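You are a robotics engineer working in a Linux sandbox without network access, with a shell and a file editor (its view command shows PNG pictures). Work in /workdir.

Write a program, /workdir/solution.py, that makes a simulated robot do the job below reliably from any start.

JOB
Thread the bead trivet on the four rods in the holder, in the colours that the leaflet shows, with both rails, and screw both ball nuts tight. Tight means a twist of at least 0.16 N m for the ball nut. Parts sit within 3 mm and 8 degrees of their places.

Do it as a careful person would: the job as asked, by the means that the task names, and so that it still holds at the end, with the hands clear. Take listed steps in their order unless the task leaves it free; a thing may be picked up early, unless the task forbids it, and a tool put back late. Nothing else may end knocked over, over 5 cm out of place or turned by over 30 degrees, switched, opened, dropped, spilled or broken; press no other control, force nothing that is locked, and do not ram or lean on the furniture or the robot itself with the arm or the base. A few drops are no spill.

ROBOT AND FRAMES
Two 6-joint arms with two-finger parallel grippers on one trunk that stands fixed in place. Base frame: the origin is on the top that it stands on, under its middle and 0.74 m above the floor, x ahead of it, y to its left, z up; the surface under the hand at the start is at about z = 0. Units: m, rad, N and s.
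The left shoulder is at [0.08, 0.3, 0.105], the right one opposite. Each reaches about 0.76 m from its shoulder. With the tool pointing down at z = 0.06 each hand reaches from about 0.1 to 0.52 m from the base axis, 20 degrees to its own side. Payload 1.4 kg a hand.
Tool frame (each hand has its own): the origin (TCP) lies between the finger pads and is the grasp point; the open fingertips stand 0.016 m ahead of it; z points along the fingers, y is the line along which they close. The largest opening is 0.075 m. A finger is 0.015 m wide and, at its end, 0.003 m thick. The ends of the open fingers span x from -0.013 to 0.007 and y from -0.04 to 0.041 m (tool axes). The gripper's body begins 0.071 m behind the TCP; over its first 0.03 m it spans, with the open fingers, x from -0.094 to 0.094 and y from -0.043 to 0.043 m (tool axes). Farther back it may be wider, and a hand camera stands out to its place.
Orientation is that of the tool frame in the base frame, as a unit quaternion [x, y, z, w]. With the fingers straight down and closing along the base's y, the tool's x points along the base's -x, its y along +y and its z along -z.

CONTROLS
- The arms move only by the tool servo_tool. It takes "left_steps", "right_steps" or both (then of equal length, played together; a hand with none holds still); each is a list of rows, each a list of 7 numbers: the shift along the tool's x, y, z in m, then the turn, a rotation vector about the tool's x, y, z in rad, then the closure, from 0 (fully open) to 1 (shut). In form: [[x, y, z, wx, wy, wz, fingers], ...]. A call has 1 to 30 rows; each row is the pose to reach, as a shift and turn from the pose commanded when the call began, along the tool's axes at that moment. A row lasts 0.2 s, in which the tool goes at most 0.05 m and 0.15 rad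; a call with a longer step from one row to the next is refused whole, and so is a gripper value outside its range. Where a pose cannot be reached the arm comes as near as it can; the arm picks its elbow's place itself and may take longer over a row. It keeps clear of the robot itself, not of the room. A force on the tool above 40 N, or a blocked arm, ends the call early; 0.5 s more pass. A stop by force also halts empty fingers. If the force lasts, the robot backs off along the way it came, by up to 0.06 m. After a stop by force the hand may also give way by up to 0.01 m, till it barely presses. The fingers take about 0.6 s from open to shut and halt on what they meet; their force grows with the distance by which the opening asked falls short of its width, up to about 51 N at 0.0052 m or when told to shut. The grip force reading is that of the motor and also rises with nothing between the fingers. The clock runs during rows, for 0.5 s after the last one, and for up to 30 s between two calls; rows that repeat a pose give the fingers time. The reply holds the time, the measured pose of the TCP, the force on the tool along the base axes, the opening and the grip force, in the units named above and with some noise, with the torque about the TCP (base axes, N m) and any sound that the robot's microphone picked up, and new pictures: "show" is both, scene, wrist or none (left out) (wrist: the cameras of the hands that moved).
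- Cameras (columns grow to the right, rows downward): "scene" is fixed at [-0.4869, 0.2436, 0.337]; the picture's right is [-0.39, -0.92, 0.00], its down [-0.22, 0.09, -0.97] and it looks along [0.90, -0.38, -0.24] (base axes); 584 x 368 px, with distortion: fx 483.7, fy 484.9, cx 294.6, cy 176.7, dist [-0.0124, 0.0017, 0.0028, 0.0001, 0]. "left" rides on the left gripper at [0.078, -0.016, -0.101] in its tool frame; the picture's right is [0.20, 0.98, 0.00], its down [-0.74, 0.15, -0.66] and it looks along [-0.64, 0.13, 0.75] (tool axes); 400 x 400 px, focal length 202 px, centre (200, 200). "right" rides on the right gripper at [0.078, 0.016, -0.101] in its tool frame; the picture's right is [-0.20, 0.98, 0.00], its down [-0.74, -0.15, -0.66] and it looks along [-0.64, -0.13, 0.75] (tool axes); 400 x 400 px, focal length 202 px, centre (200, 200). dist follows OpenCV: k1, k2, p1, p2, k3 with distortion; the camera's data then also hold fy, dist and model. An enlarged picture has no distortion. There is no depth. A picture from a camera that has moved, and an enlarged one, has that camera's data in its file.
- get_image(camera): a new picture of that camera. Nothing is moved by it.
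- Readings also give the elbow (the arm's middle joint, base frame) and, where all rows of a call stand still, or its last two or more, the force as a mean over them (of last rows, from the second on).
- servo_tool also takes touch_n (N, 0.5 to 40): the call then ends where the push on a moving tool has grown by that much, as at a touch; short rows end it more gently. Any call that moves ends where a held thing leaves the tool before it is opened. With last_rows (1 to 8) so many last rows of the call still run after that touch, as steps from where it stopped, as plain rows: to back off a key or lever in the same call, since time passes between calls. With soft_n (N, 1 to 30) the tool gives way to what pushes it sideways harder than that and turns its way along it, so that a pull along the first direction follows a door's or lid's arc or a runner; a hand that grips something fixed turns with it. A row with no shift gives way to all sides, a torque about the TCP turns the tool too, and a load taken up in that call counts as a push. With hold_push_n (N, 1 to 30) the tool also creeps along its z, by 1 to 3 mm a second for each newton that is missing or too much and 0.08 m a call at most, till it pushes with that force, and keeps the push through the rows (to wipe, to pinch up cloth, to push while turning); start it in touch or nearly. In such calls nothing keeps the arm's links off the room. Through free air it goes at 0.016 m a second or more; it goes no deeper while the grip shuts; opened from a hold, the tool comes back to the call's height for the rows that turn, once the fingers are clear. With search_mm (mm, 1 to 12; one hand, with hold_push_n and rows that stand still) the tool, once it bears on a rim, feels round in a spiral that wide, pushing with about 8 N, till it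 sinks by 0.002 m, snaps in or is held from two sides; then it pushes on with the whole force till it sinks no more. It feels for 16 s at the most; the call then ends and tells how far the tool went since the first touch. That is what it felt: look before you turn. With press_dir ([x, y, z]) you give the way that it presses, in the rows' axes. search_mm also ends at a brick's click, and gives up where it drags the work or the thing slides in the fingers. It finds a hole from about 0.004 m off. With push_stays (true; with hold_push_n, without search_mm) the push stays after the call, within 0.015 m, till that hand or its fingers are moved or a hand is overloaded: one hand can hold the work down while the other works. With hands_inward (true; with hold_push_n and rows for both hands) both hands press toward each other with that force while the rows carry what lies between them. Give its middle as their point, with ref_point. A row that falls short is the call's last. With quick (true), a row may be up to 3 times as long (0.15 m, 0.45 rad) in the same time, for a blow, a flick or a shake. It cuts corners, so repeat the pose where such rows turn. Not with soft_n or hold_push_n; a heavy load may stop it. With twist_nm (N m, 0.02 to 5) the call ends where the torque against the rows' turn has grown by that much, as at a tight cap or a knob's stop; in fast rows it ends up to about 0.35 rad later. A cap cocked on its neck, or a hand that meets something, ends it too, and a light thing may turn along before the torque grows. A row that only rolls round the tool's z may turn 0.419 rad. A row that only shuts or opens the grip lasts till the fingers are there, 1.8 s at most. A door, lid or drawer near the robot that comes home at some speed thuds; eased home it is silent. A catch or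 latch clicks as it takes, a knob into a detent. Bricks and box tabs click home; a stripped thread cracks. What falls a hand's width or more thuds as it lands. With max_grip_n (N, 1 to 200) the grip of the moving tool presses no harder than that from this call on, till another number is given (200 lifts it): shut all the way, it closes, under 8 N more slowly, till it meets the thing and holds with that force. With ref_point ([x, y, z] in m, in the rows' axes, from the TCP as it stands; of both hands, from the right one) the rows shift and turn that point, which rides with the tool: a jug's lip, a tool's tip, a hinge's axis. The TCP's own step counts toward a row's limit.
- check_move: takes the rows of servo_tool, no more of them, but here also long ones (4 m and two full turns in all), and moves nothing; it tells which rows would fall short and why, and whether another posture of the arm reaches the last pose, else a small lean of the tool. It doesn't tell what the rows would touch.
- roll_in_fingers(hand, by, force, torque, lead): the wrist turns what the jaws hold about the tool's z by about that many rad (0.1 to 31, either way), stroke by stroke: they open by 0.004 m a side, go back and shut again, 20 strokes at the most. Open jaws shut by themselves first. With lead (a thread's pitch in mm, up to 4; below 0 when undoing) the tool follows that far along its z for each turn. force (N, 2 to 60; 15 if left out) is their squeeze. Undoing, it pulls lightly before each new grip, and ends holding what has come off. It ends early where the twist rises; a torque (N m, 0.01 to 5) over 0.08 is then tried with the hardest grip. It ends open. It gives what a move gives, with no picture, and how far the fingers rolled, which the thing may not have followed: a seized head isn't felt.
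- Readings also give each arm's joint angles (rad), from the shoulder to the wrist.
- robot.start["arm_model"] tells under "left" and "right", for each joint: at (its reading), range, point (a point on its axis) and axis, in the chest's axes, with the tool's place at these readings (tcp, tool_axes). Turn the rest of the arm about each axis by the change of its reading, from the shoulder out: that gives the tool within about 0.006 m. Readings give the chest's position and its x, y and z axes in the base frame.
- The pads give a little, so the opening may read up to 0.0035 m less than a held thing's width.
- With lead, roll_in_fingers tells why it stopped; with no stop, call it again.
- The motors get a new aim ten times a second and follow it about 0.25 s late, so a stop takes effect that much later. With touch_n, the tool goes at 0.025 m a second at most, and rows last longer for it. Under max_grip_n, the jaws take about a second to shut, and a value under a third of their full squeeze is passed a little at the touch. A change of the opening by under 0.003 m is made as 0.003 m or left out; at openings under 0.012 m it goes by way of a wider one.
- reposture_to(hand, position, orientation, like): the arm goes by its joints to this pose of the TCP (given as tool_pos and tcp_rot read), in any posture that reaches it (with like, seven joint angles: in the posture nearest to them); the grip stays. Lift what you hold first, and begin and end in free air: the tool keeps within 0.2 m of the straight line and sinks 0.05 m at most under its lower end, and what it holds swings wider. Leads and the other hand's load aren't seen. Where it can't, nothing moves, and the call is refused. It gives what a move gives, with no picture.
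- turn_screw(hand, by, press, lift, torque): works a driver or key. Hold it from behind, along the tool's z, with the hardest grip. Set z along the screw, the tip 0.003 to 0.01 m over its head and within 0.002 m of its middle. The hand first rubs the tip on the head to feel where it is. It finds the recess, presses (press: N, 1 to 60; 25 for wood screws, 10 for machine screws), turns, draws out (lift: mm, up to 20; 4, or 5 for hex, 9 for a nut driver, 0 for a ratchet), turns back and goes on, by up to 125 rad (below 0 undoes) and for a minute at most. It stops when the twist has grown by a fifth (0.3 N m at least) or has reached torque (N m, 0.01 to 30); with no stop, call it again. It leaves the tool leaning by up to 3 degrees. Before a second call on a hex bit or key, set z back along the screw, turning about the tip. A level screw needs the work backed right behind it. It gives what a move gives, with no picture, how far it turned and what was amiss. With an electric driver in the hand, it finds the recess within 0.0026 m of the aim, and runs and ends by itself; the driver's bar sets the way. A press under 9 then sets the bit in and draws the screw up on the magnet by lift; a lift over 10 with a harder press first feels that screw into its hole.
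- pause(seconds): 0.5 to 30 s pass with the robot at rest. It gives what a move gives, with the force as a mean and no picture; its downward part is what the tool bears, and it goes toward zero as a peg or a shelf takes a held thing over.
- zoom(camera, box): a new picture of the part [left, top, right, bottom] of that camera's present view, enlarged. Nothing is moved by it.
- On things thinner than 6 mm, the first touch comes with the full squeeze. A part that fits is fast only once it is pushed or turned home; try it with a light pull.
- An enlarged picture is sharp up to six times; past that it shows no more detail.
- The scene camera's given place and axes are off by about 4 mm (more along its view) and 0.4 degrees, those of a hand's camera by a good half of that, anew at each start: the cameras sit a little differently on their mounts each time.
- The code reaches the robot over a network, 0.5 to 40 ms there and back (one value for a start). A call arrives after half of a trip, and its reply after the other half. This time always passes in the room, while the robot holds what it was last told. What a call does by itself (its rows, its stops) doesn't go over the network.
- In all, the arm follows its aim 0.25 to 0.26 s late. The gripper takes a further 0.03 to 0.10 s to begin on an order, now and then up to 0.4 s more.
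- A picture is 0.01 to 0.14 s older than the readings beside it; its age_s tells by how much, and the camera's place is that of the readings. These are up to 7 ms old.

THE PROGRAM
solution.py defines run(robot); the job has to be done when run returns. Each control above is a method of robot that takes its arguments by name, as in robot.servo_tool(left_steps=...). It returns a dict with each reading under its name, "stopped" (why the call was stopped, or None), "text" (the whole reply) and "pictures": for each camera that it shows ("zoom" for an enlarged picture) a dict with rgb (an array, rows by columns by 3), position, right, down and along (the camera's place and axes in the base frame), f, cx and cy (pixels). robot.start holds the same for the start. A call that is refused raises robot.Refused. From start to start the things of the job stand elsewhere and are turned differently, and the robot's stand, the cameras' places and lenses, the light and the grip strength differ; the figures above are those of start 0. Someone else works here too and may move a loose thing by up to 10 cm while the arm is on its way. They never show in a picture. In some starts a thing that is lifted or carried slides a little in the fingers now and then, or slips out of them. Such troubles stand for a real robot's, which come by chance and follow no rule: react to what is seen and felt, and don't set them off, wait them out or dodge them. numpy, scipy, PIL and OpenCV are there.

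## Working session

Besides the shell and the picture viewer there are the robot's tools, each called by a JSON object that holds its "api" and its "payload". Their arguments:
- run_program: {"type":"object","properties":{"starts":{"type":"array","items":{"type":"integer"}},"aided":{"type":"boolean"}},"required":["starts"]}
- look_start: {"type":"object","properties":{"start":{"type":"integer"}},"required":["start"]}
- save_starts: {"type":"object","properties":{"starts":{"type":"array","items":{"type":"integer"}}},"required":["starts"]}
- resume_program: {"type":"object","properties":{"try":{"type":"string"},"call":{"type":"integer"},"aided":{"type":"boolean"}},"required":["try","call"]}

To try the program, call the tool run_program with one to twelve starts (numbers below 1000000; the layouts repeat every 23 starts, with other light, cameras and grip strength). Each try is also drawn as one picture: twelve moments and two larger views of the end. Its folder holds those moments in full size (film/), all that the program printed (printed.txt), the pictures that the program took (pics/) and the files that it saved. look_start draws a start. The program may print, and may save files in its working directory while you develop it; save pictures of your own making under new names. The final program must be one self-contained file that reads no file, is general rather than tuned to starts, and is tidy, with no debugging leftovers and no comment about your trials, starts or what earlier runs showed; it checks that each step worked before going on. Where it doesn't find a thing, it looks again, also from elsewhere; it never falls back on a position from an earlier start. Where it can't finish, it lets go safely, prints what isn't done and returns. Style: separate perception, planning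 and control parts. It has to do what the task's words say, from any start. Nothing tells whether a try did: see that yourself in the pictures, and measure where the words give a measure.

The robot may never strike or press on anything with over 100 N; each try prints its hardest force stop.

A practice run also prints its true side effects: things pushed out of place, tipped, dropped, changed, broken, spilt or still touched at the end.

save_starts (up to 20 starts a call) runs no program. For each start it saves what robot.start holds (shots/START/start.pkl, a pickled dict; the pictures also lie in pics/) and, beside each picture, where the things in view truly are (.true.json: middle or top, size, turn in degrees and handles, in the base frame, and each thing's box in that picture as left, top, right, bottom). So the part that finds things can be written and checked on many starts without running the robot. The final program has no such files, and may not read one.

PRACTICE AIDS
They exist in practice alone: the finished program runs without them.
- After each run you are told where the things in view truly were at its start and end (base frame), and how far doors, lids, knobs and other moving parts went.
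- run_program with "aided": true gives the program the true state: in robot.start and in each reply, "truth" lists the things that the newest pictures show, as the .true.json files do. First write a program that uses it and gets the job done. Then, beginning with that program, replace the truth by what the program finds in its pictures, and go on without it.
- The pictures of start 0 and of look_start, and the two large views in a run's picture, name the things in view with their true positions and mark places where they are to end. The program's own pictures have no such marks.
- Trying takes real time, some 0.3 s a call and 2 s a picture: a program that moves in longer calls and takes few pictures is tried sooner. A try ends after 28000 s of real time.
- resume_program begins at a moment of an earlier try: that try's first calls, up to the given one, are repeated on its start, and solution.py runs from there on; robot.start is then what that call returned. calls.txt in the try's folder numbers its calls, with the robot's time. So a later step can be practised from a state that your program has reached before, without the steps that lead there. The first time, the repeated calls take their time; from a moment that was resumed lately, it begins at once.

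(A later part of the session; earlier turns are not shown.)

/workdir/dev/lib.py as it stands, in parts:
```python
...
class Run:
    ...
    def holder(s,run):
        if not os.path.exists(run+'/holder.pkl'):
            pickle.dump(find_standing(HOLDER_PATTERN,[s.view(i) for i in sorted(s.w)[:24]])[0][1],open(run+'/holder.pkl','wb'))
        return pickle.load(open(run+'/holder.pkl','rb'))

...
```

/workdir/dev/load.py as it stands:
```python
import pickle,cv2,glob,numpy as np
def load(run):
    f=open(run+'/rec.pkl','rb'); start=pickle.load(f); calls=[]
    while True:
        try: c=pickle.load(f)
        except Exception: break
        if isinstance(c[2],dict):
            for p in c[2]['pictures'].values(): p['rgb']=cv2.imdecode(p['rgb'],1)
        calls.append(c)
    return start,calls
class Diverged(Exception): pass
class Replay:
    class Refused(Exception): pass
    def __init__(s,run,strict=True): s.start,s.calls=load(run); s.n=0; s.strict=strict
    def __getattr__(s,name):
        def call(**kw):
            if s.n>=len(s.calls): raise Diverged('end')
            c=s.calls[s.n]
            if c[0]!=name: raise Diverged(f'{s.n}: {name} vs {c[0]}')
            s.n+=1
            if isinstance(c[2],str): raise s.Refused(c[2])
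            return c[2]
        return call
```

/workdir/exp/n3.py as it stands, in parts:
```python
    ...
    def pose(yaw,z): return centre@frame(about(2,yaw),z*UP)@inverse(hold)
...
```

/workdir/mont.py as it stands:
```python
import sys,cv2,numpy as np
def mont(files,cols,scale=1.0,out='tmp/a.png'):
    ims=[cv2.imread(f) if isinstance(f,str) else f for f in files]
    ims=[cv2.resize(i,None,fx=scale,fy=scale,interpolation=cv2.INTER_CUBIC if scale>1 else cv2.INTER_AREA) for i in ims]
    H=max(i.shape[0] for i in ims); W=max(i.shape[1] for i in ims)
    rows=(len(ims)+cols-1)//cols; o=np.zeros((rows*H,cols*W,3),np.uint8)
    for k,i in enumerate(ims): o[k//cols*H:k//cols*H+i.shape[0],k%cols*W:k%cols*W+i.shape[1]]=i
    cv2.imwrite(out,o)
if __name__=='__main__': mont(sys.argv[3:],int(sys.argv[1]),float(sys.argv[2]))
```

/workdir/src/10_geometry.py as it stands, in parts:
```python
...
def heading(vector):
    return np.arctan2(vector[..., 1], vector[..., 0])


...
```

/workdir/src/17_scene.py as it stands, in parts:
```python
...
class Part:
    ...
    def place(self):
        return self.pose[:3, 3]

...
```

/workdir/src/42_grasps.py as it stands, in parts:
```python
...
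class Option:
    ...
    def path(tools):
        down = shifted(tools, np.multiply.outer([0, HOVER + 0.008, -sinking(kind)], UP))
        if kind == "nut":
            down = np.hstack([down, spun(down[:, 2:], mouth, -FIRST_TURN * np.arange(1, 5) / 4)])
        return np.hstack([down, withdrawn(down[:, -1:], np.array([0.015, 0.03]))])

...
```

```bash
cd /workdir && cat src/64_job.py dev/rec.py exp/full.py; cat tmp/d18.py; grep CHECK runs/031_start43/log.txt | cut -c1-420
```

```text
# ======================================================================================
# The job
# ======================================================================================

# A picture that shows too little can make a fit fail; that counts as a setback too.
TROUBLES = (Setback, ValueError, IndexError, cv2.error)


class Job:
    """Takes the assembly on step by step, and tries a step again after a setback."""

    PATIENCE = 20

    def __init__(self, robot):
        self.cell = Workcell(robot)
        self.steps, self.tight, self.stale, self.tried = None, 0, False, []

    @property
    def threaded(self):
        return self.cell.scene.threaded if self.steps else []

    @property
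    def progress(self):
        return bool(self.steps) + len(self.threaded) + self.tight

    def work(self):
        """Returns None when the job is done, else the last setback."""
        best, idle, trouble = 0, 0, None
        while self.tight < 2:
            if idle > self.PATIENCE:
                return trouble or Setback("the parts could not be brought within reach")
            try:
                self.advance()
            except TROUBLES as setback:
                note("!!", setback)
                print(f"Setback after {len(self.threaded)} parts: {setback}.")
                trouble = setback
                self.recover(setback)
            idle += 1
            if self.progress > best:
                best, idle, self.cell.unrest, self.tried = self.progress, 0, 0, []
                checkpoint(self)
        return None

    def advance(self):
        holding = [arm for arm in self.cell.arms if arm.load]
        if self.steps is None:
            self.steps = assembly_steps(self.cell.survey())
        elif holding:
            self.deliver(holding[0], *self.steps[len(self.threaded)])
        elif sum(kind == "nut" for kind, _ in self.threaded) > self.tight:
            screw_down(self.cell)
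            self.tight += 1
        else:
            self.fetch(*self.steps[len(self.threaded)])

    def attempts(self, move):
        """How often this arm has gone for a part at this place since the job last got on."""
        return sum(arm is move.arm and np.linalg.norm(place - move.part.middle) < 0.015 for arm, place in self.tried)

    def fetch(self, kind, rods):
        cell = self.cell
        if self.stale or not any(part.kind == kind for part in cell.scene.loose):
            cell.search()
        self.stale = True
        parts = [part for part in cell.scene.loose if part.kind == kind]
        onto = ways_onto(cell.spaces, cell.scene, kind, rods)
        moves = direct_moves(cell.spaces, parts, onto)
        if all(self.attempts(move) > 2 for move in moves):
            moves = relay_moves(cell.spaces, cell.scene, parts, onto) or moves
        for move in moves:
            move.cost += 2 * self.attempts(move)
        move = cell.choose(moves, f"take a {kind} part")
        self.tried.append((move.arm, move.part.middle))
        self.stale = False
        note("==", kind, rods, move.arm.side, move.part.place, move.direct, "%.1f" % move.cost)
        pick(cell, move)

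    def deliver(self, arm, kind, rods):
        cell, load = self.cell, arm.load
        cell.recall_holder(arm)
        options = []
        if load.chances > 0:
            options = rod_options(cell.space(arm), cell.scene.holder, kind, rods, [Grip(load.pose, load.pose)])
        if options:
            load.chances -= 1
            thread(cell, arm, rods, inverse(cell.scene.holder) @ cell.choose(options, "thread it").part)
        else:
            self.put_by(arm, rods)

    def put_by(self, arm, rods):
        """Sets the held part down where it can be taken afresh."""
        cell, kind = self.cell, arm.load.kind
        handy = handy_spots(cell.spaces, cell.scene, kind, ways_onto(cell.spaces, cell.scene, kind, rods))
        put = cell.choose(ways_down(cell.space(arm), cell.scene, arm.load, handy), f"set the {kind} part down")
        note("== put by", arm.side, put.part[:3, 3] * 1e3, "%.1f" % put.cost, "slant %.0f" % np.degrees(angle_between(put.grip.hold[:3, 2], arm.load.pose[:3, 2])))
        set_down(cell, arm, put)

    def recover(self, setback):
        cell = self.cell
        cell.unrest += 1
        for arm in cell.arms if self.steps else []:
            with suppress(Setback):
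                back_off(cell, arm)
            if arm.load and not arm.holds:
                cell.scene.dropped.add(arm.load.kind)
                arm.load, self.stale = None, True
        if self.steps and isinstance(setback, Missing):
            kind = self.steps[len(self.threaded)][0]
            self.stale |= sum(part.kind == kind for part in cell.scene.loose) < cell.unused(kind)

    def leave(self):
        """Sets down what is held and takes both hands away."""
        for arm in self.cell.arms if self.steps else []:
            for attempt in range(4):
                try:
                    if arm.load and attempt < 2:
                        self.put_by(arm, self.steps[len(self.threaded)][1])
                    elif arm.load:
                        let_go(arm)
                    self.cell.park(arm)
                    break
                except TROUBLES as setback:
                    self.recover(setback)

    def undone(self):
        if self.steps is None:
            return "everything"
        left = [f"{kind} on rod {', '.join(str(rod + 1) for rod in rods)}"
                for kind, rods in self.steps[len(self.threaded):]]
        return "; ".join(left + [f"tightening {2 - self.tight} of the nuts"])


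def run(robot):
    job = Job(robot)
    trouble = job.work()
    job.leave()
    print(f"Not done: {job.undone()} ({trouble})." if trouble else "The trivet is threaded and both nuts are tight.")


# ---------------------------------------------------------------- dev only
import pickle as _pickle, time as _time, traceback as _tb, os as _os
np.set_printoptions(precision=1, suppress=True, linewidth=170)
_LOG = open('log.txt', 'w'); _REC = [None]
def note(*words):
    words = [np.round(w * 1e3) if isinstance(w, np.ndarray) and w.shape == (3,) and 0 < np.abs(w).max() < 0.8 and words[0] in ('==', 'new') else w for w in words]
    print(_REC[0].n if _REC[0] else '', *words, file=_LOG, flush=True)
    if words[0] == '!!':
        print(_REC[0].n if _REC[0] else '', *words)
        if not isinstance(words[1], Setback): _tb.print_exc(file=_LOG)
class Recorder:
    def __init__(self, robot, n=0):
        self._r = robot; self.start = robot.start; self.Refused = robot.Refused; self.n = n; _REC[0] = self
        self._f = open('rec.pkl', 'wb'); _pickle.dump(dict(robot.start, first_call=n), self._f); self._f.flush()
    def __getattr__(self, name):
        def call(**kw):
            try:
                r = getattr(self._r, name)(**kw)
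            except self.Refused as e:
                self.n += 1; _pickle.dump((name, kw, str(e)), self._f); self._f.flush(); note('refused', name, str(e)[:200]); raise
            self.n += 1; self.last = r
            for l in r['text'].split('\n'):
                if 'out of reach' in l: note('short', l[:300])
            if 'heard' in r['text']: note('heard', r['text'].split('heard')[1][:30].strip())
            s = dict(r); s['pictures'] = {k: dict(p, rgb=cv2.imencode('.png', p['rgb'])[1]) for k, p in r.get('pictures', {}).items()}
            _pickle.dump((name, kw, s), self._f); self._f.flush()
            return r
        return call
def _plain(x):
    if isinstance(x, Arm): return ('Arm', {k: _plain(v) for k, v in x.__dict__.items() if k not in ('robot', 'chain')})
    if type(x).__name__ in ('Part', 'Load', 'Scene', 'Calibration', 'Chain', 'Job', 'Workcell'): return (type(x).__name__, {k: _plain(v) for k, v in x.__dict__.items()})
    return [_plain(v) for v in x] if isinstance(x, list) else x
def _build(x):
    if isinstance(x, tuple) and len(x) == 2 and isinstance(x[1], dict):
        o = object.__new__(globals()[x[0]]); o.__dict__.update({k: _build(v) for k, v in x[1].items()})
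        if x[0] == 'Arm': o.chain = o.calibration.chain
        return o
    return [_build(v) for v in x] if isinstance(x, list) else x
def checkpoint(job):
    _pickle.dump(_plain(job), open('ck_%d.pkl' % _REC[0].n, 'wb')); note('checkpoint')
def restore(robot, path):
    job = _build(_pickle.load(open(path, 'rb'))); robot = Recorder(robot, int(path.split('ck_')[1][:-4]))
    for arm in job.cell.arms: arm.robot = robot
    return robot, job


_run = run
def run(robot):
    _run(Recorder(robot))
import sys; sys.path.insert(0,'/workdir/dev')
from lib import *
cell=pickle.load(open('/workdir/tmp/cell20.pkl','rb')); sc=cell.scene
for kind,rods in assembly_steps(ROWS)[:8]:
    sc.threaded.append((kind,rods))
rails=[p for p in sc.loose if p.kind=='rail']
onto=ways_onto(cell.spaces,sc,'rail',[0,1,2,3])
print({a.side:[(tilt_of(g),round(o.cost,1)) for g,o in w.items()] for a,w in onto.items()})
def desc(g):
    R=inverse(g.approach); return 'direct' if g.direct else 'awk', tilt_of(g), np.round(carry(R,RAIL_PINCH)[0],2), round(np.degrees(np.arcsin(R[2,1]))), round(np.degrees(np.arcsin(R[0,1])))
for m in sorted(direct_moves(cell.spaces,rails,onto),key=lambda m:m.cost):
    print(m.arm.side,m.part.place,round(m.cost,1),desc(m.take.grip),m.arm.calibration.joints(m.take.tool))
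for part in rails:
  for arm in cell.arms:
    sp=cell.space(arm,[part]); O=sorted(table_options(sp,'rail',stances(part),grips('rail')),key=lambda o:o.cost)
    print(arm.side,part.place,len(O))
    for o in O[:14]:
        q=arm.calibration.joints(o.tool); print('   %.1f'%o.cost,desc(o.grip),q.round(2),sp.clearance(q,o.grip.opening('rail'),fingertips=.03))
43 CHECK left 1.9 True 30 [1.505, 0.73, 1.287, 0.665, 1.864, 0.587] 0.0094 left hand would fall short: row 13, 14, 15, 16, 17, 18, 19, 20, 21, 22, 23, 24, 25, 26, 27, 28, 29, 30 (row 13: the arm would meet the robot's body; short by 0.029 m and 0.035 rad; no clear posture reaches the last pose from here)
44 CHECK left 2.0 True 30 [1.525, 0.668, 1.423, 0.519, 1.919, 0.58] 0.0100 left hand would fall short: row 14, 15, 16, 17, 18, 19, 20, 21, 22, 23, 24, 25, 26, 27, 28, 29, 30 (row 14: the arm would meet the robot's body; short by 0.004 m and 0.0 rad; no clear posture reaches the last pose from here)
45 CHECK left 2.9 False 30 [1.516, 0.738, 1.23, 0.866, 1.771, 0.635] 0.0096 left hand would fall short: row 25, 26, 27, 28, 29, 30 (row 25: the arm would meet the robot's body; short by 0.004 m and 0.0 rad; no clear posture reaches the last pose from here)
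46 CHECK left 3.8 False 30 [1.442, 0.564, 1.634, 0.273, 1.66, 0.481] 0.0173 left hand would fall short: row 26, 27, 28, 29, 30 (row 26: the arm would meet the robot's body; short by 0.019 m and 0.035 rad; no clear posture reaches the last pose from here)
47 CHECK left 3.8 False 30 [1.435, 0.609, 1.478, 0.608, 1.536, 0.546] 0.0181 left hand would fall short: row 26, 27, 28, 29, 30 (row 26: the arm would meet the robot's body; short by 0.006 m and 0.0 rad; no clear posture reaches the last pose from here)
48 CHECK left 4.3 False 28 [1.617, 0.68, 1.376, 0.771, 2.108, 1.069] 0.0190 left hand would fall short: row 16, 17, 18, 19, 20, 21, 22, 23, 24, 25, 26, 27, 28 (row 16: the arm would meet the other arm; short by 0.004 m and 0.0 rad; no clear posture reaches the last pose from here)
49 CHECK left 4.6 False 30 [1.425, 0.725, 1.284, 0.705, 1.688, 0.889] 0.0187 left hand would fall short: row 26, 27, 28, 29, 30 (row 26: the arm would meet the robot's body; short by 0.007 m and 0.017 rad; no clear posture reaches the last pose from here)
50 CHECK left 4.6 False 28 [1.587, 0.765, 1.266, 0.724, 2.173, 1.006] 0.0100 left hand would fall short: row 19, 20, 21, 22, 23, 24, 25, 26, 27, 28 (row 19: the arm would meet the robot's body; short by 0.005 m and 0.0 rad; no clear posture reaches the last pose from here)
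51 CHECK left 4.7 False 30 [1.56, 0.802, 1.17, 0.824, 2.091, 1.006] 0.0086 left hand would fall short: row 25, 26, 27, 28, 29, 30 (row 25: the arm would meet the robot's body; short by 0.022 m and 0.035 rad; no clear posture reaches the last pose from here)
52 CHECK left 4.8 False 30 [1.396, 0.691, 1.425, 0.352, 1.633, 0.444] 0.0125 left hand would fall short: row 26, 27, 28, 29, 30 (row 26: the arm would meet the robot's body; short by 0.004 m and 0.017 rad; no clear posture reaches the last pose from here; it does with the tool turned by [-0.279, 0.314, -0.314] rad about the base axes)
53 CHECK left 4.8 False 30 [1.412, 0.641, 1.551, 0.199, 1.676, 0.428] 0.0159 left hand would fall short: row 26, 27, 28, 29, 30 (row 26: the arm would meet the robot's body; short by 0.007 m and 0.017 rad; no clear posture reaches the last pose from here; it does with the tool turned by [-0.262, 0.297, -0.349] rad about the base axes)
54 CHECK left 4.8 False 28 [1.646, 0.655, 1.449, 0.69, 2.193, 1.074] 0.0190 left hand would fall short: row 22, 23, 24, 25, 26, 27, 28 (row 22: the arm would meet the robot's body; short by 0.005 m and 0.017 rad; no clear posture reaches the last pose from here)
55 CHECK left 5.6 False 30 [1.493, 0.738, 1.346, 0.434, 1.947, 0.522] 0.0065 left hand would fall short: row 24, 25, 26, 27, 28, 29, 30 (row 24: the arm would meet the robot's body; short by 0.009 m and 0.017 rad; no clear posture reaches the last pose from here)
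56 CHECK left 5.8 False 30 [1.527, 0.802, 1.112, 1.023, 1.863, 1.033] 0.0102 left hand would fall short: row 26, 27, 28, 29, 30 (row 26: the arm would meet the robot's body; short by 0.019 m and 0.017 rad; no clear posture reaches the last pose from here)
57 CHECK left 6.1 False 30 [1.447, 0.491, 1.72, 0.313, 1.393, -0.225] 0.0219 left hand would fall short: row 30 (row 30: the arm would meet the robot's body; short by 0.011 m and 0.0 rad; no clear posture reaches the last pose from here; it does with the tool turned by [0.035, 0.209, -0.157] rad about the base axes)
58 CHECK left 6.6 False 30 [1.436, 0.442, 1.84, 0.158, 1.366, -0.218] 0.0243 every row is in reach
59 CHECK left 7.1 False 30 [1.387, 0.561, 1.653, 0.234, 1.336, -0.257] 0.0086 left hand would fall short: row 27, 28, 29, 30 (row 27: the arm would meet the robot's body; short by 0.004 m and 0.0 rad; no clear posture reaches the last pose from here)
60 CHECK left 7.5 False 30 [1.38, 0.538, 1.717, 0.143, 1.399, 0.117] 0.0077 left hand would fall short: row 26, 27, 28, 29, 30 (row 26: the arm would meet the robot's body; short by 0.005 m and 0.017 rad; no clear posture reaches the last pose from here)
61 CHECK left 8.7 False 30 [1.525, 0.634, 1.423, 0.79, 1.888, 1.459] 0.0274 left hand would fall short: row 26, 27, 28, 29, 30 (row 26: the arm would meet the robot's body; short by 0.011 m and 0.0 rad; no clear posture reaches the last pose from here)
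62 CHECK left 8.8 False 30 [1.458, 0.726, 1.352, 0.466, 1.891, 0.816] 0.0075 left hand would fall short: row 26, 27, 28, 29, 30 (row 26: the arm would meet the other arm; short by 0.009 m and 0.017 rad; no clear posture reaches the last pose from here; it does with the tool turned by [-0.192, 0.087, -0.157] rad about the base axes)
63 CHECK left 8.8 False 30 [1.338, 0.665, 1.508, 0.231, 1.372, 0.085] 0.0078 left hand would fall short: row 29, 30 (row 29: the arm would meet the robot's body; short by 0.009 m and 0.0 rad; no clear posture reaches the last pose from here; it does with the tool turned by [-0.07, 0.192, -0.175] rad about the base axes)
64 CHECK left 8.8 False 30 [1.353, 0.577, 1.586, 0.462, 1.111, -0.333] 0.0219 every row is in reach
65 CHECK left 8.9 False 30 [1.433, 0.658, 1.381, 0.865, 1.187, -1.603] 0.0274 left hand would fall short: row 28, 29, 30 (row 28: the arm would meet the robot's body; short by 0.007 m and 0.0 rad; no clear posture reaches the last pose from here)
66 CHECK left 9.0 False 30 [1.483, 0.691, 1.448, 0.349, 1.965, 0.795] 0.0080 left hand would fall short: row 25, 26, 27, 28, 29, 30 (row 25: the arm would meet the robot's body; short by 0.006 m and 0.017 rad; no clear posture reaches the last pose from here)
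67 CHECK left 9.3 False 30 [1.34, 0.525, 1.71, 0.308, 1.075, -0.326] 0.0159 every row is in reach
68 CHECK left 9.5 False 30 [1.386, 0.676, 1.366, 0.839, 1.518, 1.412] 0.0235 left hand would fall short: row 16, 17, 18, 19, 27, 28, 29, 30 (row 16: the arm would meet the robot's body; short by 0.003 m and 0.017 rad; no clear posture reaches the last pose from here)
69 CHECK left 9.6 False 30 [1.628, 0.651, 1.44, 0.773, 2.168, 1.494] 0.0263 left hand would fall short: row 25, 26, 27, 28, 29, 30 (row 25: the arm would meet the robot's body; short by 0.009 m and 0.017 rad; no clear posture reaches the last pose from here)
70 CHECK left 9.6 False 30 [1.551, 0.464, 1.79, 0.219, 1.693, -0.139] 0.0101 left hand would fall short: row 29, 30 (row 29: the arm would meet the robot's body; short by 0.006 m and 0.0 rad; no clear posture reaches the last pose from here; it does with the tool turned by [0.07, 0.419, -0.314] rad about the base axes)
71 CHECK left 9.6 False 30 [1.574, 0.635, 1.436, 0.797, 1.559, -1.547] 0.0294 left hand would fall short: row 27, 28, 29, 30 (row 27: the arm would meet the robot's body; short by 0.01 m and 0.0 rad; no clear posture reaches the last pose from here)
72 CHECK left 10.1 False 30 [1.661, 0.666, 1.44, 0.771, 2.26, 1.506] 0.0159 left hand would fall short: row 25, 26, 27, 28, 29, 30 (row 25: the arm would meet the robot's body; short by 0.014 m and 0.017 rad; no clear posture reaches the last pose from here)
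73 CHECK right 3.4 False 30 [0.749, -0.318, 2.546, 1.152, 1.239, -1.547] 0.0155 right hand would fall short: row 28, 29, 30 (row 28: the arm would meet the robot's body; short by 0.013 m and 0.0 rad; no clear posture reaches the last pose from here)
74 CHECK right 3.9 False 30 [1.12, -0.24, 2.507, 1.102, 1.494, -1.104] 0.0186 right hand would fall short: row 26, 27, 28, 29, 30 (row 26: the arm would meet the robot's body; short by 0.003 m and 0.035 rad; no clear posture reaches the last pose from here)
75 CHECK right 4.0 False 30 [1.473, -0.382, 2.572, 0.958, 1.602, -0.74] 0.0097 right hand would fall short: row 24, 25, 26, 27, 28, 29, 30 (row 24: the arm would meet the robot's body; short by 0.005 m and 0.052 rad; no clear posture reaches the last pose from here)
76 CHECK right 4.1 False 30 [1.078, -0.539, 2.64, 1.039, 1.248, -1.515] 0.0187 right hand would fall short: row 24, 25, 26, 27, 28, 29, 30 (row 24: the arm would meet the robot's body; short by 0.005 m and 0.07 rad; no clear posture reaches the last pose from here)
77 CHECK right 4.3 False 30 [0.62, -0.287, 2.546, 1.144, 1.619, 1.551] 0.0186 right hand would fall short: row 26, 27, 28, 29, 30 (row 26: the arm would meet the robot's body; short by 0.006 m and 0.035 rad; no clear posture reaches the last pose from here)
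78 CHECK right 4.4 False 30 [0.996, -0.316, 2.54, 1.057, 1.195, -1.284] 0.0240 right hand would fall short: row 25, 26, 27, 28, 29, 30 (row 25: the arm would meet the robot's body; short by 0.007 m and 0.07 rad; no clear posture reaches the last pose from here)
79 CHECK right 4.7 False 30 [1.531, -0.445, 2.608, 0.986, 1.6, -1.066] 0.0195 right hand would fall short: row 24, 25, 26, 27, 28, 29, 30 (row 24: the arm would meet the robot's body; short by 0.006 m and 0.087 rad; no clear posture reaches the last pose from here)
80 CHECK right 5.0 False 30 [0.941, -0.504, 2.637, 1.026, 1.607, 1.486] 0.0195 right hand would fall short: row 24, 25, 26, 27, 28, 29, 30 (row 24: the arm would meet the robot's body; short by 0.007 m and 0.017 rad; no clear posture reaches the last pose from here)
81 CHECK right 5.0 False 30 [0.76, -0.275, 2.527, 1.198, 1.919, 1.78] 0.0184 right hand would fall short: row 30 (row 30: the arm would meet the robot's body; short by 0.008 m and 0.0 rad; no clear posture reaches the last pose from here; it does with the tool turned by [-0.14, 0.192, -0.105] rad about the base axes)
82 CHECK right 5.1 False 30 [0.491, -0.278, 2.527, 1.217, 1.308, -1.81] 0.0174 right hand would fall short: row 29, 30 (row 29: the arm would meet the robot's body; short by 0.007 m and 0.0 rad; no clear posture reaches the last pose from here; it does with the tool turned by [-0.244, 0.017, 0.105] rad about the base axes)
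83 CHECK right 5.1 False 30 [1.308, -0.159, 2.442, 1.062, 1.456, -0.918] 0.0300 right hand would fall short: row 26, 27, 28, 29, 30 (row 26: the arm would meet the robot's body; short by 0.006 m and 0.07 rad; no clear posture reaches the last pose from here)
84 CHECK right 5.4 False 30 [0.374, -0.26, 2.527, 1.125, 1.678, 1.312] 0.0186 right hand would fall short: row 30 (row 30: the arm would meet the robot's body; short by 0.013 m and 0.0 rad; no clear posture reaches the last pose from here; it does with the tool turned by [-0.157, 0.209, -0.017] rad about the base axes)
85 CHECK right 5.4 False 30 [0.89, -0.293, 2.545, 1.135, 1.545, -1.329] 0.0186 right hand would fall short: row 29, 30 (row 29: the arm would meet the robot's body; short by 0.006 m and 0.0 rad; no clear posture reaches the last pose from here; it does with the tool turned by [-0.157, 0.209, -0.017] rad about the base axes)
86 CHECK right 5.5 False 30 [1.114, -0.26, 2.515, 1.185, 1.928, 1.75] 0.0231 right hand would fall short: row 25, 26, 27, 28, 29, 30 (row 25: the arm would meet the robot's body; short by 0.006 m and 0.035 rad; no clear posture reaches the last pose from here)
87 CHECK right 5.5 False 30 [0.713, -0.281, 2.576, 1.121, 0.994, -1.657] 0.0213 right hand would fall short: row 25, 26, 27, 28, 29, 30 (row 25: the arm would meet the robot's body; short by 0.011 m and 0.105 rad; no clear posture reaches the last pose from here)
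88 CHECK right 5.6 False 30 [0.853, -0.252, 2.509, 1.215, 1.315, -1.832] 0.0214 right hand would fall short: row 29, 30 (row 29: the arm would meet the robot's body; short by 0.007 m and 0.0 rad; no clear posture reaches the last pose from here; it does with the tool turned by [-0.419, 0.262, 0.157] rad about the base axes)
89 CHECK right 5.7 False 30 [0.767, -0.548, 2.645, 1.156, 1.261, -1.846] 0.0079 right hand would fall short: row 23, 24, 25, 26, 27, 28, 29, 30 (row 23: the arm would meet the robot's body; short by 0.003 m and 0.035 rad; no clear posture reaches the last pose from here)
90 CHECK right 5.9 False 30 [0.872, -0.274, 2.537, 1.136, 1.557, 1.795] 0.0186 right hand would fall short: row 26, 27, 28, 29, 30 (row 26: the arm would meet the robot's body; short by 0.008 m and 0.052 rad; no clear posture reaches the last pose from here)
91 CHECK right 5.9 False 30 [0.741, -0.236, 2.509, 1.117, 1.682, 1.295] 0.0230 right hand would fall short: row 27, 28, 29, 30 (row 27: the arm would meet the robot's body; short by 0.01 m and 0.0 rad; no clear posture reaches the last pose from here)
92 CHECK right 6.0 False 30 [1.241, -0.276, 2.534, 1.131, 1.552, -1.361] 0.0230 right hand would fall short: row 28, 29, 30 (row 28: the arm would meet the robot's body; short by 0.015 m and 0.0 rad; no clear posture reaches the last pose from here)
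93 CHECK right 6.5 False 30 [1.154, -0.574, 2.655, 1.116, 1.954, 1.707] 0.0058 right hand would fall short: row 23, 24, 25, 26, 27, 28, 29, 30 (row 23: the arm would meet the robot's body; short by 0.009 m and 0.035 rad; no clear posture reaches the last pose from here)
94 CHECK right 6.6 False 30 [0.621, -0.234, 2.579, 1.154, 0.938, -1.799] 0.0159 right hand would fall short: row 25, 26, 27, 28, 29, 30 (row 25: the arm would meet the robot's body; short by 0.012 m and 0.122 rad; no clear posture reaches the last pose from here)
95 CHECK right 6.6 False 30 [1.081, -0.226, 2.484, 1.142, 1.251, -1.601] 0.0274 right hand would fall short: row 26, 27, 28, 29, 30 (row 26: the arm would meet the robot's body; short by 0.004 m and 0.052 rad; no clear posture reaches the last pose from here)
96 CHECK right 6.8 False 30 [0.384, -0.346, 2.564, 1.156, 1.235, -1.527] 0.0133 right hand would fall short: row 27, 28, 29, 30 (row 27: the arm would meet the robot's body; short by 0.009 m and 0.0 rad; no clear posture reaches the last pose from here; it does with the tool turned by [-0.209, 0.105, 0.105] rad about the base axes)
97 CHECK right 7.1 False 30 [0.993, -0.232, 2.499, 1.068, 1.443, -0.849] 0.0092 right hand would fall short: row 22, 23, 24, 25, 26, 27, 28, 29, 30 (row 22: the arm would meet the robot's body; short by 0.003 m and 0.035 rad; no clear posture reaches the last pose from here)
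98 CHECK right 7.1 False 30 [1.423, -0.173, 2.456, 1.094, 1.511, -1.183] 0.0300 right hand would fall short: row 26, 27, 28, 29, 30 (row 26: the arm would meet the robot's body; short by 0.005 m and 0.07 rad; no clear posture reaches the last pose from here)
99 CHECK right 7.4 False 30 [0.764, -0.259, 2.52, 1.104, 1.488, -1.076] 0.0130 right hand would fall short: row 29, 30 (row 29: the arm would meet the robot's body; short by 0.012 m and 0.0 rad; no clear posture reaches the last pose from here; it does with the tool turned by [-0.227, 0.14, 0.035] rad about the base axes)
100 CHECK right 7.4 False 30 [0.638, -0.531, 2.649, 1.038, 1.608, 1.183] 0.0051 right hand would fall short: row 23, 24, 25, 26, 27, 28, 29, 30 (row 23: the arm would meet the robot's body; short by 0.004 m and 0.0 rad; no clear posture reaches the last pose from here; it does with the tool turned by [0.279, 0.454, -0.017] rad about the base axes)
101 CHECK right 7.4 False 30 [0.968, -0.199, 2.483, 1.119, 1.627, 1.516] 0.0300 right hand would fall short: row 26, 27, 28, 29, 30 (row 26: the arm would meet the robot's body; short by 0.008 m and 0.035 rad; no clear posture reaches the last pose from here)
102 CHECK right 7.5 False 30 [1.31, -0.59, 2.675, 1.064, 1.598, -1.287] 0.0051 right hand would fall short: row 23, 24, 25, 26, 27, 28, 29, 30 (row 23: the arm would meet the robot's body; short by 0.006 m and 0.07 rad; no clear posture reaches the last pose from here)
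```

```bash
cd /workdir && ls shots shots/20/* | head -60; cat src/10_geometry.py; cat dev/lib.py
```

```text
shots/20/start.pkl

shots:
0
1
10
11
12
13
14
15
16
17
18
19
2
20
21
22
3
4
5
6
7
8
9

shots/20/pics:
000_left.json
000_left.png
000_left.true.json
000_right.json
000_right.png
000_right.true.json
000_scene.json
000_scene.png
000_scene.true.json


# ======================================================================================
# Geometry and kinematics
# ======================================================================================

UP = np.array([0.0, 0.0, 1.0])


def unit(v):
    v = np.asarray(v, float)
    return v / np.maximum(np.linalg.norm(v, axis=-1, keepdims=True), 1e-12)


def rot(vector):
    return Rotation.from_rotvec(vector).as_matrix()


def rotvec(matrix):
    return Rotation.from_matrix(matrix).as_rotvec()


def about(axis, angle):
    """Rotation matrices about base axis 0, 1 or 2, for one angle or an array of them."""
    angle = np.asarray(angle, float)
    out = np.zeros(angle.shape + (3, 3))
    i, j = (axis + 1) % 3, (axis + 2) % 3
    out[..., axis, axis] = 1.0
    out[..., i, i] = out[..., j, j] = np.cos(angle)
    out[..., j, i] = np.sin(angle)
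    out[..., i, j] = -np.sin(angle)
    return out


def frame(rotation=None, origin=(0.0, 0.0, 0.0)):
    """Homogeneous transforms from rotations and origins (either may be an array of them)."""
    rotation = np.eye(3) if rotation is None else np.asarray(rotation)
    origin = np.asarray(origin, float)
    out = np.zeros(np.broadcast_shapes(rotation.shape[:-2], origin.shape[:-1]) + (4, 4))
    out[..., :3, :3] = rotation
    out[..., :3, 3] = origin
    out[..., 3, 3] = 1.0
    return out


def level_frame(x, y, yaw, z=0.0):
    return frame(about(2, yaw), np.stack(np.broadcast_arrays(x, y, z), -1))


def inverse(pose):
    back = np.swapaxes(pose[..., :3, :3], -1, -2)
    return frame(back, -np.einsum("...ij,...j->...i", back, pose[..., :3, 3]))


def carry(pose, points):
    """Points given in a frame, expressed in that frame's parent."""
    points = np.asarray(points, float)
    if pose.ndim == 2:
        return points @ pose[:3, :3].T + pose[:3, 3]
    return points @ np.swapaxes(pose[..., :3, :3], -1, -2) + pose[..., None, :3, 3]


def shifted(pose, offset):
    return frame(pose[..., :3, :3], pose[..., :3, 3] + offset)


def nudged(pose, twist):
    """The pose turned and shifted a little along its own axes."""
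    return pose @ frame(rot(twist[:3]), twist[3:])


def gap_between(pose, goal, point=(0.0, 0.0, 0.0)):
    """The shift of a point and the turn, both in the parent's axes, that lead from a pose to a goal."""
    return np.r_[carry(goal, point) - carry(pose, point), rotvec(goal[:3, :3] @ pose[:3, :3].T)]


def heading(vector):
    return np.arctan2(vector[..., 1], vector[..., 0])


def wrap(angle, period=2 * np.pi):
    return (angle + period / 2) % period - period / 2


def angle_between(a, b):
    return np.arccos(np.clip(np.sum(unit(a) * unit(b), -1), -1.0, 1.0))


def hand_axes(yaw, tilt, lean=0.0):
    """Tool axes for fingers that point down, tilted toward the heading yaw and leaned sideways."""
    return about(2, yaw) @ about(1, -np.asarray(tilt)) @ about(0, lean) @ np.diag([-1.0, 1.0, -1.0])


class Chain:
    """Closed-form kinematics of one arm: a yaw joint, three pitch joints, a swing and a roll."""

    JOINTS = [0, 1, 3, 4, 5, 6]
    SQUARE = np.array([0.0, 0.0, np.pi / 2, np.pi / 2, np.pi / 2, 0.0])
    LEAST_BEND = 0.52  # with a straighter elbow the tool's reading no longer fixes the posture

    def __init__(self, model, chest):
        turns = self.SQUARE - np.array(model["at"])[self.JOINTS]
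        motion, points, axes = np.eye(4), [], []
        for joint, turn in zip(self.JOINTS, turns):
            point, axis = np.array(model["point"][joint]) + chest, unit(model["axis"][joint])
            points.append(carry(motion, point))
            axes.append(motion[:3, :3] @ axis)
            motion = motion @ frame(rot(axis * turn), point - rot(axis * turn) @ point)
        flat = np.array([1.0, 0.0, 1.0])
        wrist = np.array([points[5][0], points[0][1], points[4][2]])
        self.limits = np.array(model["range"])[self.JOINTS]
        self.limits[2, 0] = self.LEAST_BEND
        self.signs = np.sign([axes[0][2], axes[1][1], axes[2][1], axes[3][1], axes[4][0], axes[5][2]])
        self.foot = points[0] * [1.0, 1.0, 0.0]
        self.links = [(b - a) * flat for a, b in zip([self.foot] + points[1:4], points[1:4] + [wrist])]
        self.tool = frame(hand_axes(0.0, 0.0), (carry(motion, np.array(model["tcp"]) + chest) - wrist) * flat)

    def skeleton(self, q):
        """Shoulder, elbow, forearm end and wrist, and the pose of the tool."""
        a = (np.asarray(q) - self.SQUARE) * self.signs
        axes = about(2, a[..., 0])
        points = [self.foot + axes @ self.links[0]]
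        for k in (1, 2, 3):
            axes = axes @ about(1, a[..., k])
            points.append(points[-1] + axes @ self.links[k])
        axes = axes @ about(0, a[..., 4]) @ about(2, a[..., 5])
        return np.stack(points, -2), frame(axes, points[-1]) @ self.tool

    def forward(self, q):
        return self.skeleton(q)[1]

    def solve(self, pose):
        """Joint angles for tool poses, elbow up; NaN where the arm is too short."""
        wrist = pose @ inverse(self.tool)
        reach = wrist[..., :3, 3] - self.foot
        yaw = heading(reach)
        axes = about(2, -yaw) @ wrist[..., :3, :3]
        pitch = np.arctan2(axes[..., 0, 2], axes[..., 2, 2])
        swing = -np.arcsin(np.clip(axes[..., 1, 2], -1.0, 1.0))
        roll = np.arctan2(axes[..., 1, 0], axes[..., 1, 1])
        shoulder, upper, fore, drop = (link[0] + 1j * link[2] for link in self.links)
        span = np.hypot(reach[..., 0], reach[..., 1]) + 1j * reach[..., 2]
        span = span - shoulder - drop * np.exp(-1j * pitch)
        cosine = (abs(span) ** 2 + abs(upper) ** 2 - abs(fore) ** 2) / (2 * abs(span) * abs(upper))
        spread = np.where(np.abs(cosine) < 1, np.arccos(np.clip(cosine, -1.0, 1.0)), np.nan)
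        first = np.angle(upper) - np.angle(span) - spread
        with np.errstate(invalid="ignore"):
            second = wrap(np.angle(fore) - np.angle(span - upper * np.exp(-1j * first)) - first)
        a = np.stack([yaw, first, second, pitch - first - second, swing, roll], -1)
        return self.SQUARE + a * self.signs

    def slack(self, q):
        """Distance of the tightest joint from its limit; negative where the pose is out of reach."""
        room = np.minimum(q - self.limits[:, 0], self.limits[:, 1] - q)
        return np.nan_to_num(room.min(-1), nan=-1.0)

    def jacobian(self, q, point=(0.0, 0.0, 0.0)):
        """Shift of a point of the tool (rows 0-2) and turn of the tool (rows 3-5) per joint."""
        step = 1e-5
        here, there = self.forward(q), self.forward(q + step * np.eye(6))
        shift = carry(there, [point])[:, 0] - carry(here, point)
        return np.hstack([shift, rotvec(there[:, :3, :3] @ here[:3, :3].T)]).T / step

    def fuse(self, q, pose):
        """The joint angles that agree best with both the joints' and the tool's readings."""
        error = gap_between(self.forward(q), pose)
        weights = np.repeat([8.0, 1.0], 3)
        design = np.vstack([self.jacobian(q) * weights[:, None], np.eye(6)])
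        return q + np.linalg.lstsq(design, np.r_[error * weights, np.zeros(6)], rcond=None)[0]
import glob,sys,json,time,pickle
import os
if os.path.exists("/workdir/tmp/a.png"): os.remove("/workdir/tmp/a.png")
sys.path.insert(0,'/workdir/dev')
from load import *
from mont import mont
for _f in sorted(glob.glob('/workdir/src/*.py')): exec(compile(open(_f).read(),_f,'exec'))
def note(*w): pass
def checkpoint(j): pass
np.set_printoptions(precision=4,suppress=True,linewidth=170)
SURVEYS=sorted(glob.glob('/workdir/runs/009_*')+glob.glob('/workdir/runs/010_*'),key=lambda s:int(s.split('start')[1]))
def truth(start,name='trivet bead'):
    B=set()
    for f in glob.glob(f'/workdir/shots/{start%23}/pics/*.true.json'):
        for t in json.load(open(f))['things']:
            if name in t['name']: B.add(tuple(t['centre'])+(t['yaw'],))
    return np.array(sorted(B)).reshape(-1,4)
def cals(s):
    out={}
    for side in ['left','right']:
        T=frame(Rotation.from_quat(s[side+'_tcp_rot']).as_matrix(),s[side+'_tool_pos'])
        out[side]=Calibration(Chain(s['arm_model'][side],np.array(s['chest position'])),inverse(T)@camera_pose(s['pictures'][side]))
    return out
def survey(run):
    s,calls=load(run); C=cals(s); V={'left':[],'right':[]}
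    for n,kw,r in calls:
        if n in('get_image','zoom'):
            V[kw['camera']].append(View(list(r['pictures'].values())[0],C[kw['camera']],0.075))
    return C,V
def bgr(v,k=1): return cv2.resize((v.rgb[:,:,::-1]*255).astype(np.uint8),None,fx=k,fy=k,interpolation=cv2.INTER_CUBIC)
def drawball(im,b,k=1,col=(0,0,255),txt=None):
    uv=b.view.pixels(cone(b.ray,[b.angle],32)[0])[:,0]*k-.5
    cv2.polylines(im,[(uv*16).astype(np.int32)],True,col,1,cv2.LINE_AA,4)
    if txt: cv2.putText(im,txt,tuple(uv.max(0).astype(int)),0,0.35,(255,0,0),1)
def calibrated(run):
    C,V=survey(run); cal=pickle.load(open(run+'/cal.pkl','rb'))
    for side,c in C.items():
        c.values=cal[side]
        for v in V[side]: v.pose=c.camera(v.joints)
    return C,V
def drawedges(im,v,pose,edges,k=1,col=(0,0,255)):
    e=edges(carry(inverse(pose),v.pose[:3,3]))
    for u in v.project(carry(pose,e[:,:3]))*k-.5:
        if abs(u).max()<5000: cv2.circle(im,tuple((u*16).round().astype(int)),12,col,-1,cv2.LINE_AA,4)
def build_scene(run):
    import os
    C,V=calibrated(run); views=V['left']+V['right']
    if os.path.exists(run+'/scene.pkl'):
        H,L,P=pickle.load(open(run+'/scene.pkl','rb')); return C,V,Scene(H,L,[Part(*p) for p in P])
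    L=find_standing(LEAFLET_PATTERN,views)[0][1]; H=find_standing(HOLDER_PATTERN,views)[0][1]
    for v in views: v.hide(carry(L,leaflet_corners()))
    P=[('rail',T) for s,T in find_standing(RAIL_PATTERN,views)[:2]]
    G=group([b for v in views for b in find_balls(v) if abs(b.excess)<.15],.03)
    for k in COLOURS+('nut',):
        for g in sorted([g for g in G if g[0].kind==k],key=lambda g:-sum(b.support/b.distance**2 for b in g))[:2 if k=='nut' else 4]:
            P.append((k,frame(None,g[0].place-middle_of(k))))
    pickle.dump((H,L,P),open(run+'/scene.pkl','wb')); return C,V,Scene(H,L,[Part(*p) for p in P])
def tilt_of(g): return int(round(np.degrees(np.arctan2(inverse(g.hold)[0,2],-inverse(g.hold)[2,2]))))
class Run:
    """Views of a recorded run, with the survey's calibration."""
    def __init__(s,run):
        import os
        s.start,s.calls=load(run); s.C=cals(s.start); s.V={}; w={'left':.075,'right':.075}; s.w={}
        for i,(n,kw,r) in enumerate(s.calls):
            if not isinstance(r,dict): continue
            for k in w: w[k]=r.get(k+'_width',w[k])
            if n in('get_image','zoom') and kw['camera']!='scene': s.w[i]=w[kw['camera']]
        if os.path.exists(run+'/cal.pkl'):
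            for k,v in pickle.load(open(run+'/cal.pkl','rb')).items(): s.C[k].values=v
        else:
            calibrate(list(s.C.values()),[b for i in sorted(s.w)[:20] for b in find_balls(s.view(i))]); pickle.dump({k:c.values for k,c in s.C.items()},open(run+'/cal.pkl','wb'))
    def view(s,i):
        n,kw,r=s.calls[i]; return View(list(r['pictures'].values())[0],s.C[kw['camera']],s.w[i])
    def holder(s,run):
        if not os.path.exists(run+'/holder.pkl'):
            pickle.dump(find_standing(HOLDER_PATTERN,[s.view(i) for i in sorted(s.w)[:24]])[0][1],open(run+'/holder.pkl','wb'))
        return pickle.load(open(run+'/holder.pkl','rb'))

def _build(x):
    if isinstance(x, tuple) and len(x) == 2 and isinstance(x[1], dict):
        o = object.__new__(globals()[x[0]]); o.__dict__.update({k: _build(v) for k, v in x[1].items()})
        if x[0] == 'Arm': o.chain = o.calibration.chain
        return o
    return [_build(v) for v in x] if isinstance(x, list) else x
class Try:
    """A recorded try with the job's own calibration; calls are numbered as in log.txt."""
    def __init__(s,run,ck=None):
        s.run=run; s.start,calls=load(run); n0=s.start.get('first_call',0); s.calls={n0+1+i:c for i,c in enumerate(calls)}
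        s.cks=sorted(int(f.split('ck_')[1][:-4]) for f in glob.glob(run+'/ck_*.pkl')); s.ck=ck
        s.w={}; w={'left':s.start.get('left_width',.075),'right':s.start.get('right_width',.075)}
        for i,(n,kw,r) in s.calls.items():
            if not isinstance(r,dict): continue
            for k in w: w[k]=r.get(k+'_width',w[k])
            if n in('get_image','zoom') and kw['camera']!='scene': s.w[i]=w[kw['camera']]
    def job(s,i=10**9):
        c=[k for k in s.cks if k<=i]
        return _build(pickle.load(open(s.run+'/ck_%d.pkl'%c[-1] if c else s.ck or s.run+'/ck_%d.pkl'%s.cks[0],'rb')))
    def view(s,i,job=None):
        n,kw,r=s.calls[i]; job=job or s.job(i)
        return View(list(r['pictures'].values())[0],getattr(job,'cell',job).arms[kw['camera']=='right'].calibration,s.w[i])
    def joints(s,i,side):
        j=s.job(i); a=getattr(j,'cell',j).arms[side=='right']; a.read(s.calls[i][2]); return a.joints
def commands(T,side,first=None):
    """call -> (commanded joints per row, joints reached)"""
    job=T.job(min(T.calls)); arm=getattr(job,'cell',job).arms[side=='right']; out={}; P=arm.chain.forward(arm.command)
    for i,(n,kw,r) in T.calls.items():
        if not isinstance(r,dict): continue
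        if n=='reposture_to' and kw['hand']==side: P=frame(Rotation.from_quat(kw['orientation']).as_matrix(),kw['position'])
        if n=='servo_tool' and side+'_steps' in kw:
            rows=np.array(kw[side+'_steps']); Ps=P@frame(rot(rows[:,3:6]),rows[:,:3]); P=Ps[-1]; arm.read(r); out[i]=(arm.chain.solve(Ps),arm.joints)
    return out

ROWS='pink purple purple pink cream pink pink cream teal cream cream teal purple teal teal purple'.split()
def fake_cell(run):
    C,V,scene=build_scene(run); cell=object.__new__(Workcell); cell.arms=[]
    for side in ('left','right'):
        a=object.__new__(Arm); a.side=side; a.calibration=C[side]; a.chain=C[side].chain; a.load=None; cell.arms.append(a)
    scene.bare=bare_table(V['left']+V['right']); cell.scene=scene; cell.sighted={}; cell.unrest=0; cell.random=np.random.default_rng(0)
    return cell

def picture(run,n):
    f=glob.glob(run+'/pics/%03d_*.png'%n)[0]; d=json.load(open(f[:-4]+'.json')); d['rgb']=cv2.imread(f)[:,:,::-1].copy(); return d
def cell_from_pics(run,start):
    """A work cell from the survey pictures of a run without a recording."""
    s=pickle.load(open('/workdir/shots/%d/start.pkl'%start,'rb')); C=cals(s)
    ns=sorted(int(f.split('/')[-1].split('_')[0]) for f in glob.glob(run+'/pics/*.png'))[3:27]
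    cell=object.__new__(Workcell); cell.arms=[]; views=[]
    for side,part in (('left',ns[:12]),('right',ns[12:])):
        a=object.__new__(Arm); a.side=side; a.calibration=C[side]; a.chain=C[side].chain; a.load=None; cell.arms.append(a)
        V=[View(picture(run,n),C[side],.075) for n in part]; C[side].mount=find_mount([v for v in V if v.focal<300]); views+=V
    balls=[b for v in views for b in find_balls(v)]; print('misfit',calibrate(list(C.values()),balls))
    for v in views: v.pose=v.calibration.camera(v.joints)
    cell.scene=Scene(find_standing(HOLDER_PATTERN,views)[0][1],find_standing(LEAFLET_PATTERN,views)[0][1],[]); cell.take_stock(views,balls)
    cell.sighted={}; cell.unrest=0; cell.random=np.random.default_rng(0)
    return cell
```

{"api": "look_start", "payload": {"start": 20}}

```text
t: 0.0
left_tool_pos: [0.3056, 0.2954, 0.1227]
left_tcp_rot: [-0.001, 1.0, -0.004, -0.006]
left_force: [-0.6, -0.4, -0.3]
left_wrist_torque: [0.03, 0.0, 0.01]
left_width: 0.0749
left_grip_force: 0.0
left_joint angles: [0.01, 0.077, 0.0, 1.758, 1.319, 1.562, 0.014]
left_elbow: [0.0999, 0.2998, 0.368]
right_tool_pos: [0.3978, -0.2947, 0.1216]
right_tcp_rot: [0.003, 1.0, 0.006, -0.011]
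right_force: [0.3, 0.1, 0.2]
right_wrist_torque: [-0.02, -0.01, 0.04]
right_width: 0.0749
right_grip_force: 0.1
right_joint angles: [0.009, 0.452, 0.0, 1.285, 1.426, 1.559, 0.014]
right_elbow: [0.1949, -0.299, 0.342]
chest position: [-0.0001, 0.0, 0.1048]
chest axes: [[1.0, 0.0, 0.0], [0.0, 1.0, 0.0], [0.0, 0.0, 1.0]]
pictures: runs/032_start20/pics/000_scene.png, runs/032_start20/pics/000_right.png, runs/032_start20/pics/000_left.png
```

View /workdir/runs/032_start20/pics/000_scene.png

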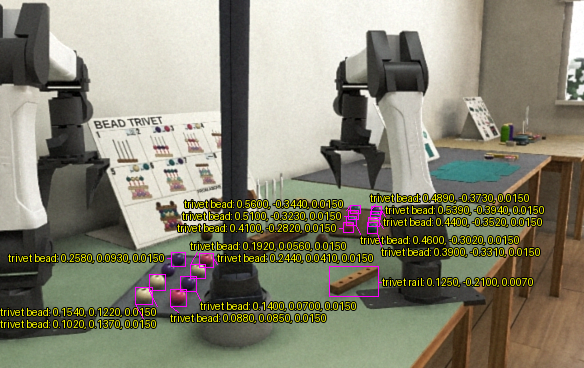

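```bash
cd /workdir && ls runs | tail -20; python3 - <<'E'
import sys; sys.path.insert(0,'/workdir/dev')
from lib import *
cell=pickle.load(open('/workdir/tmp/cell20.pkl','rb')); sc=cell.scene
print(sc.holder[:3,3], heading(sc.holder[:3,0]))
for p in sc.loose: print(p.kind,p.place.round(3), np.degrees(heading(p.pose[:3,0])).round())
for a in cell.arms: print(a.chain.foot,a.chain.links,a.chain.tool,a.chain.limits)
import re
for run in ('031_start43','031_start66'):
  for l in open(f'/workdir/runs/{run}/log.txt'):
    if 'CHECK' in l and 'every row' in l: print(run,l.strip())
E
```

```text
026_start30
026_start34
026_start40
027_start25
027_start30
027_start34
027_start40
028_start48
028_start53
028_start56
028_start58
029_start20
029_start21
029_start22
029_start57
031_start20
031_start21
031_start43
031_start66
032_start20
[ 0.3677 -0.0935  0.    ] 2.368644275667442
rail [ 0.664 -0.243  0.   ] 33.0
rail [ 0.122 -0.208  0.   ] 131.0
nut [ 0.335 -0.199  0.   ] 0.0
nut [ 0.408  0.048 -0.   ] 0.0
pink [0.239 0.044 0.004] 0.0
pink [ 0.41  -0.278  0.004] 0.0
pink [0.081 0.087 0.004] 0.0
pink [ 0.509 -0.318  0.004] 0.0
purple [0.252 0.099 0.004] 0.0
purple [0.201 0.111 0.004] 0.0
purple [0.134 0.072 0.004] 0.0
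purple [ 0.54  -0.388  0.004] 0.0
teal [ 0.391 -0.328  0.004] 0.0
teal [ 0.459 -0.298  0.004] 0.0
teal [ 0.49  -0.368  0.004] 0.0
teal [ 0.558 -0.337  0.004] 0.0
cream [0.187 0.059 0.004] 0.0
cream [0.149 0.126 0.004] 0.0
cream [0.096 0.14  0.004] 0.0
cream [ 0.439 -0.348  0.004] 0.0
[0.0599 0.3    0.    ] [array([0.02  , 0.    , 0.1048]), array([ 0.    , -0.    ,  0.2641]), array([0.245 , 0.    , 0.0599]), array([ 0.    ,  0.    , -0.0741])] [[-1.      0.      0.     -0.044 ]
 [ 0.      1.      0.      0.    ]
 [ 0.      0.     -1.     -0.1663]
 [ 0.      0.      0.      1.    ]] [[-2.5831  3.0194]
 [-1.5359  2.0595]
 [ 0.52    3.0543]
 [-1.5359  1.5359]
 [ 0.0349  3.1067]
 [-2.0595  2.0595]]
[ 0.0599 -0.3     0.    ] [array([0.02  , 0.    , 0.1048]), array([ 0.    , -0.    ,  0.2641]), array([0.245 , 0.    , 0.0599]), array([ 0.   , -0.   , -0.074])] [[-1.      0.      0.     -0.044 ]
 [ 0.      1.      0.      0.    ]
 [ 0.      0.     -1.     -0.1663]
 [ 0.      0.      0.      1.    ]] [[-2.5831  3.0194]
 [-1.5359  2.0595]
 [ 0.52    3.0543]
 [-1.5359  1.5359]
 [ 0.0349  3.1067]
 [-2.0595  2.0595]]
031_start43 58 CHECK left 6.6 False 30 [1.436, 0.442, 1.84, 0.158, 1.366, -0.218] 0.0243 every row is in reach
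031_start43 64 CHECK left 8.8 False 30 [1.353, 0.577, 1.586, 0.462, 1.111, -0.333] 0.0219 every row is in reach
031_start43 67 CHECK left 9.3 False 30 [1.34, 0.525, 1.71, 0.308, 1.075, -0.326] 0.0159 every row is in reach
031_start66 53 CHECK left 6.1 False 30 [1.454, 0.47, 1.742, 0.307, 1.408, -0.209] 0.0181 every row is in reach
031_start66 56 CHECK left 6.6 False 30 [1.444, 0.421, 1.861, 0.152, 1.382, -0.203] 0.0243 every row is in reach
031_start66 60 CHECK left 8.8 False 30 [1.359, 0.552, 1.616, 0.448, 1.123, -0.316] 0.0181 every row is in reach
031_start66 62 CHECK left 9.3 False 30 [1.346, 0.501, 1.738, 0.293, 1.089, -0.309] 0.0159 every row is in reach
```

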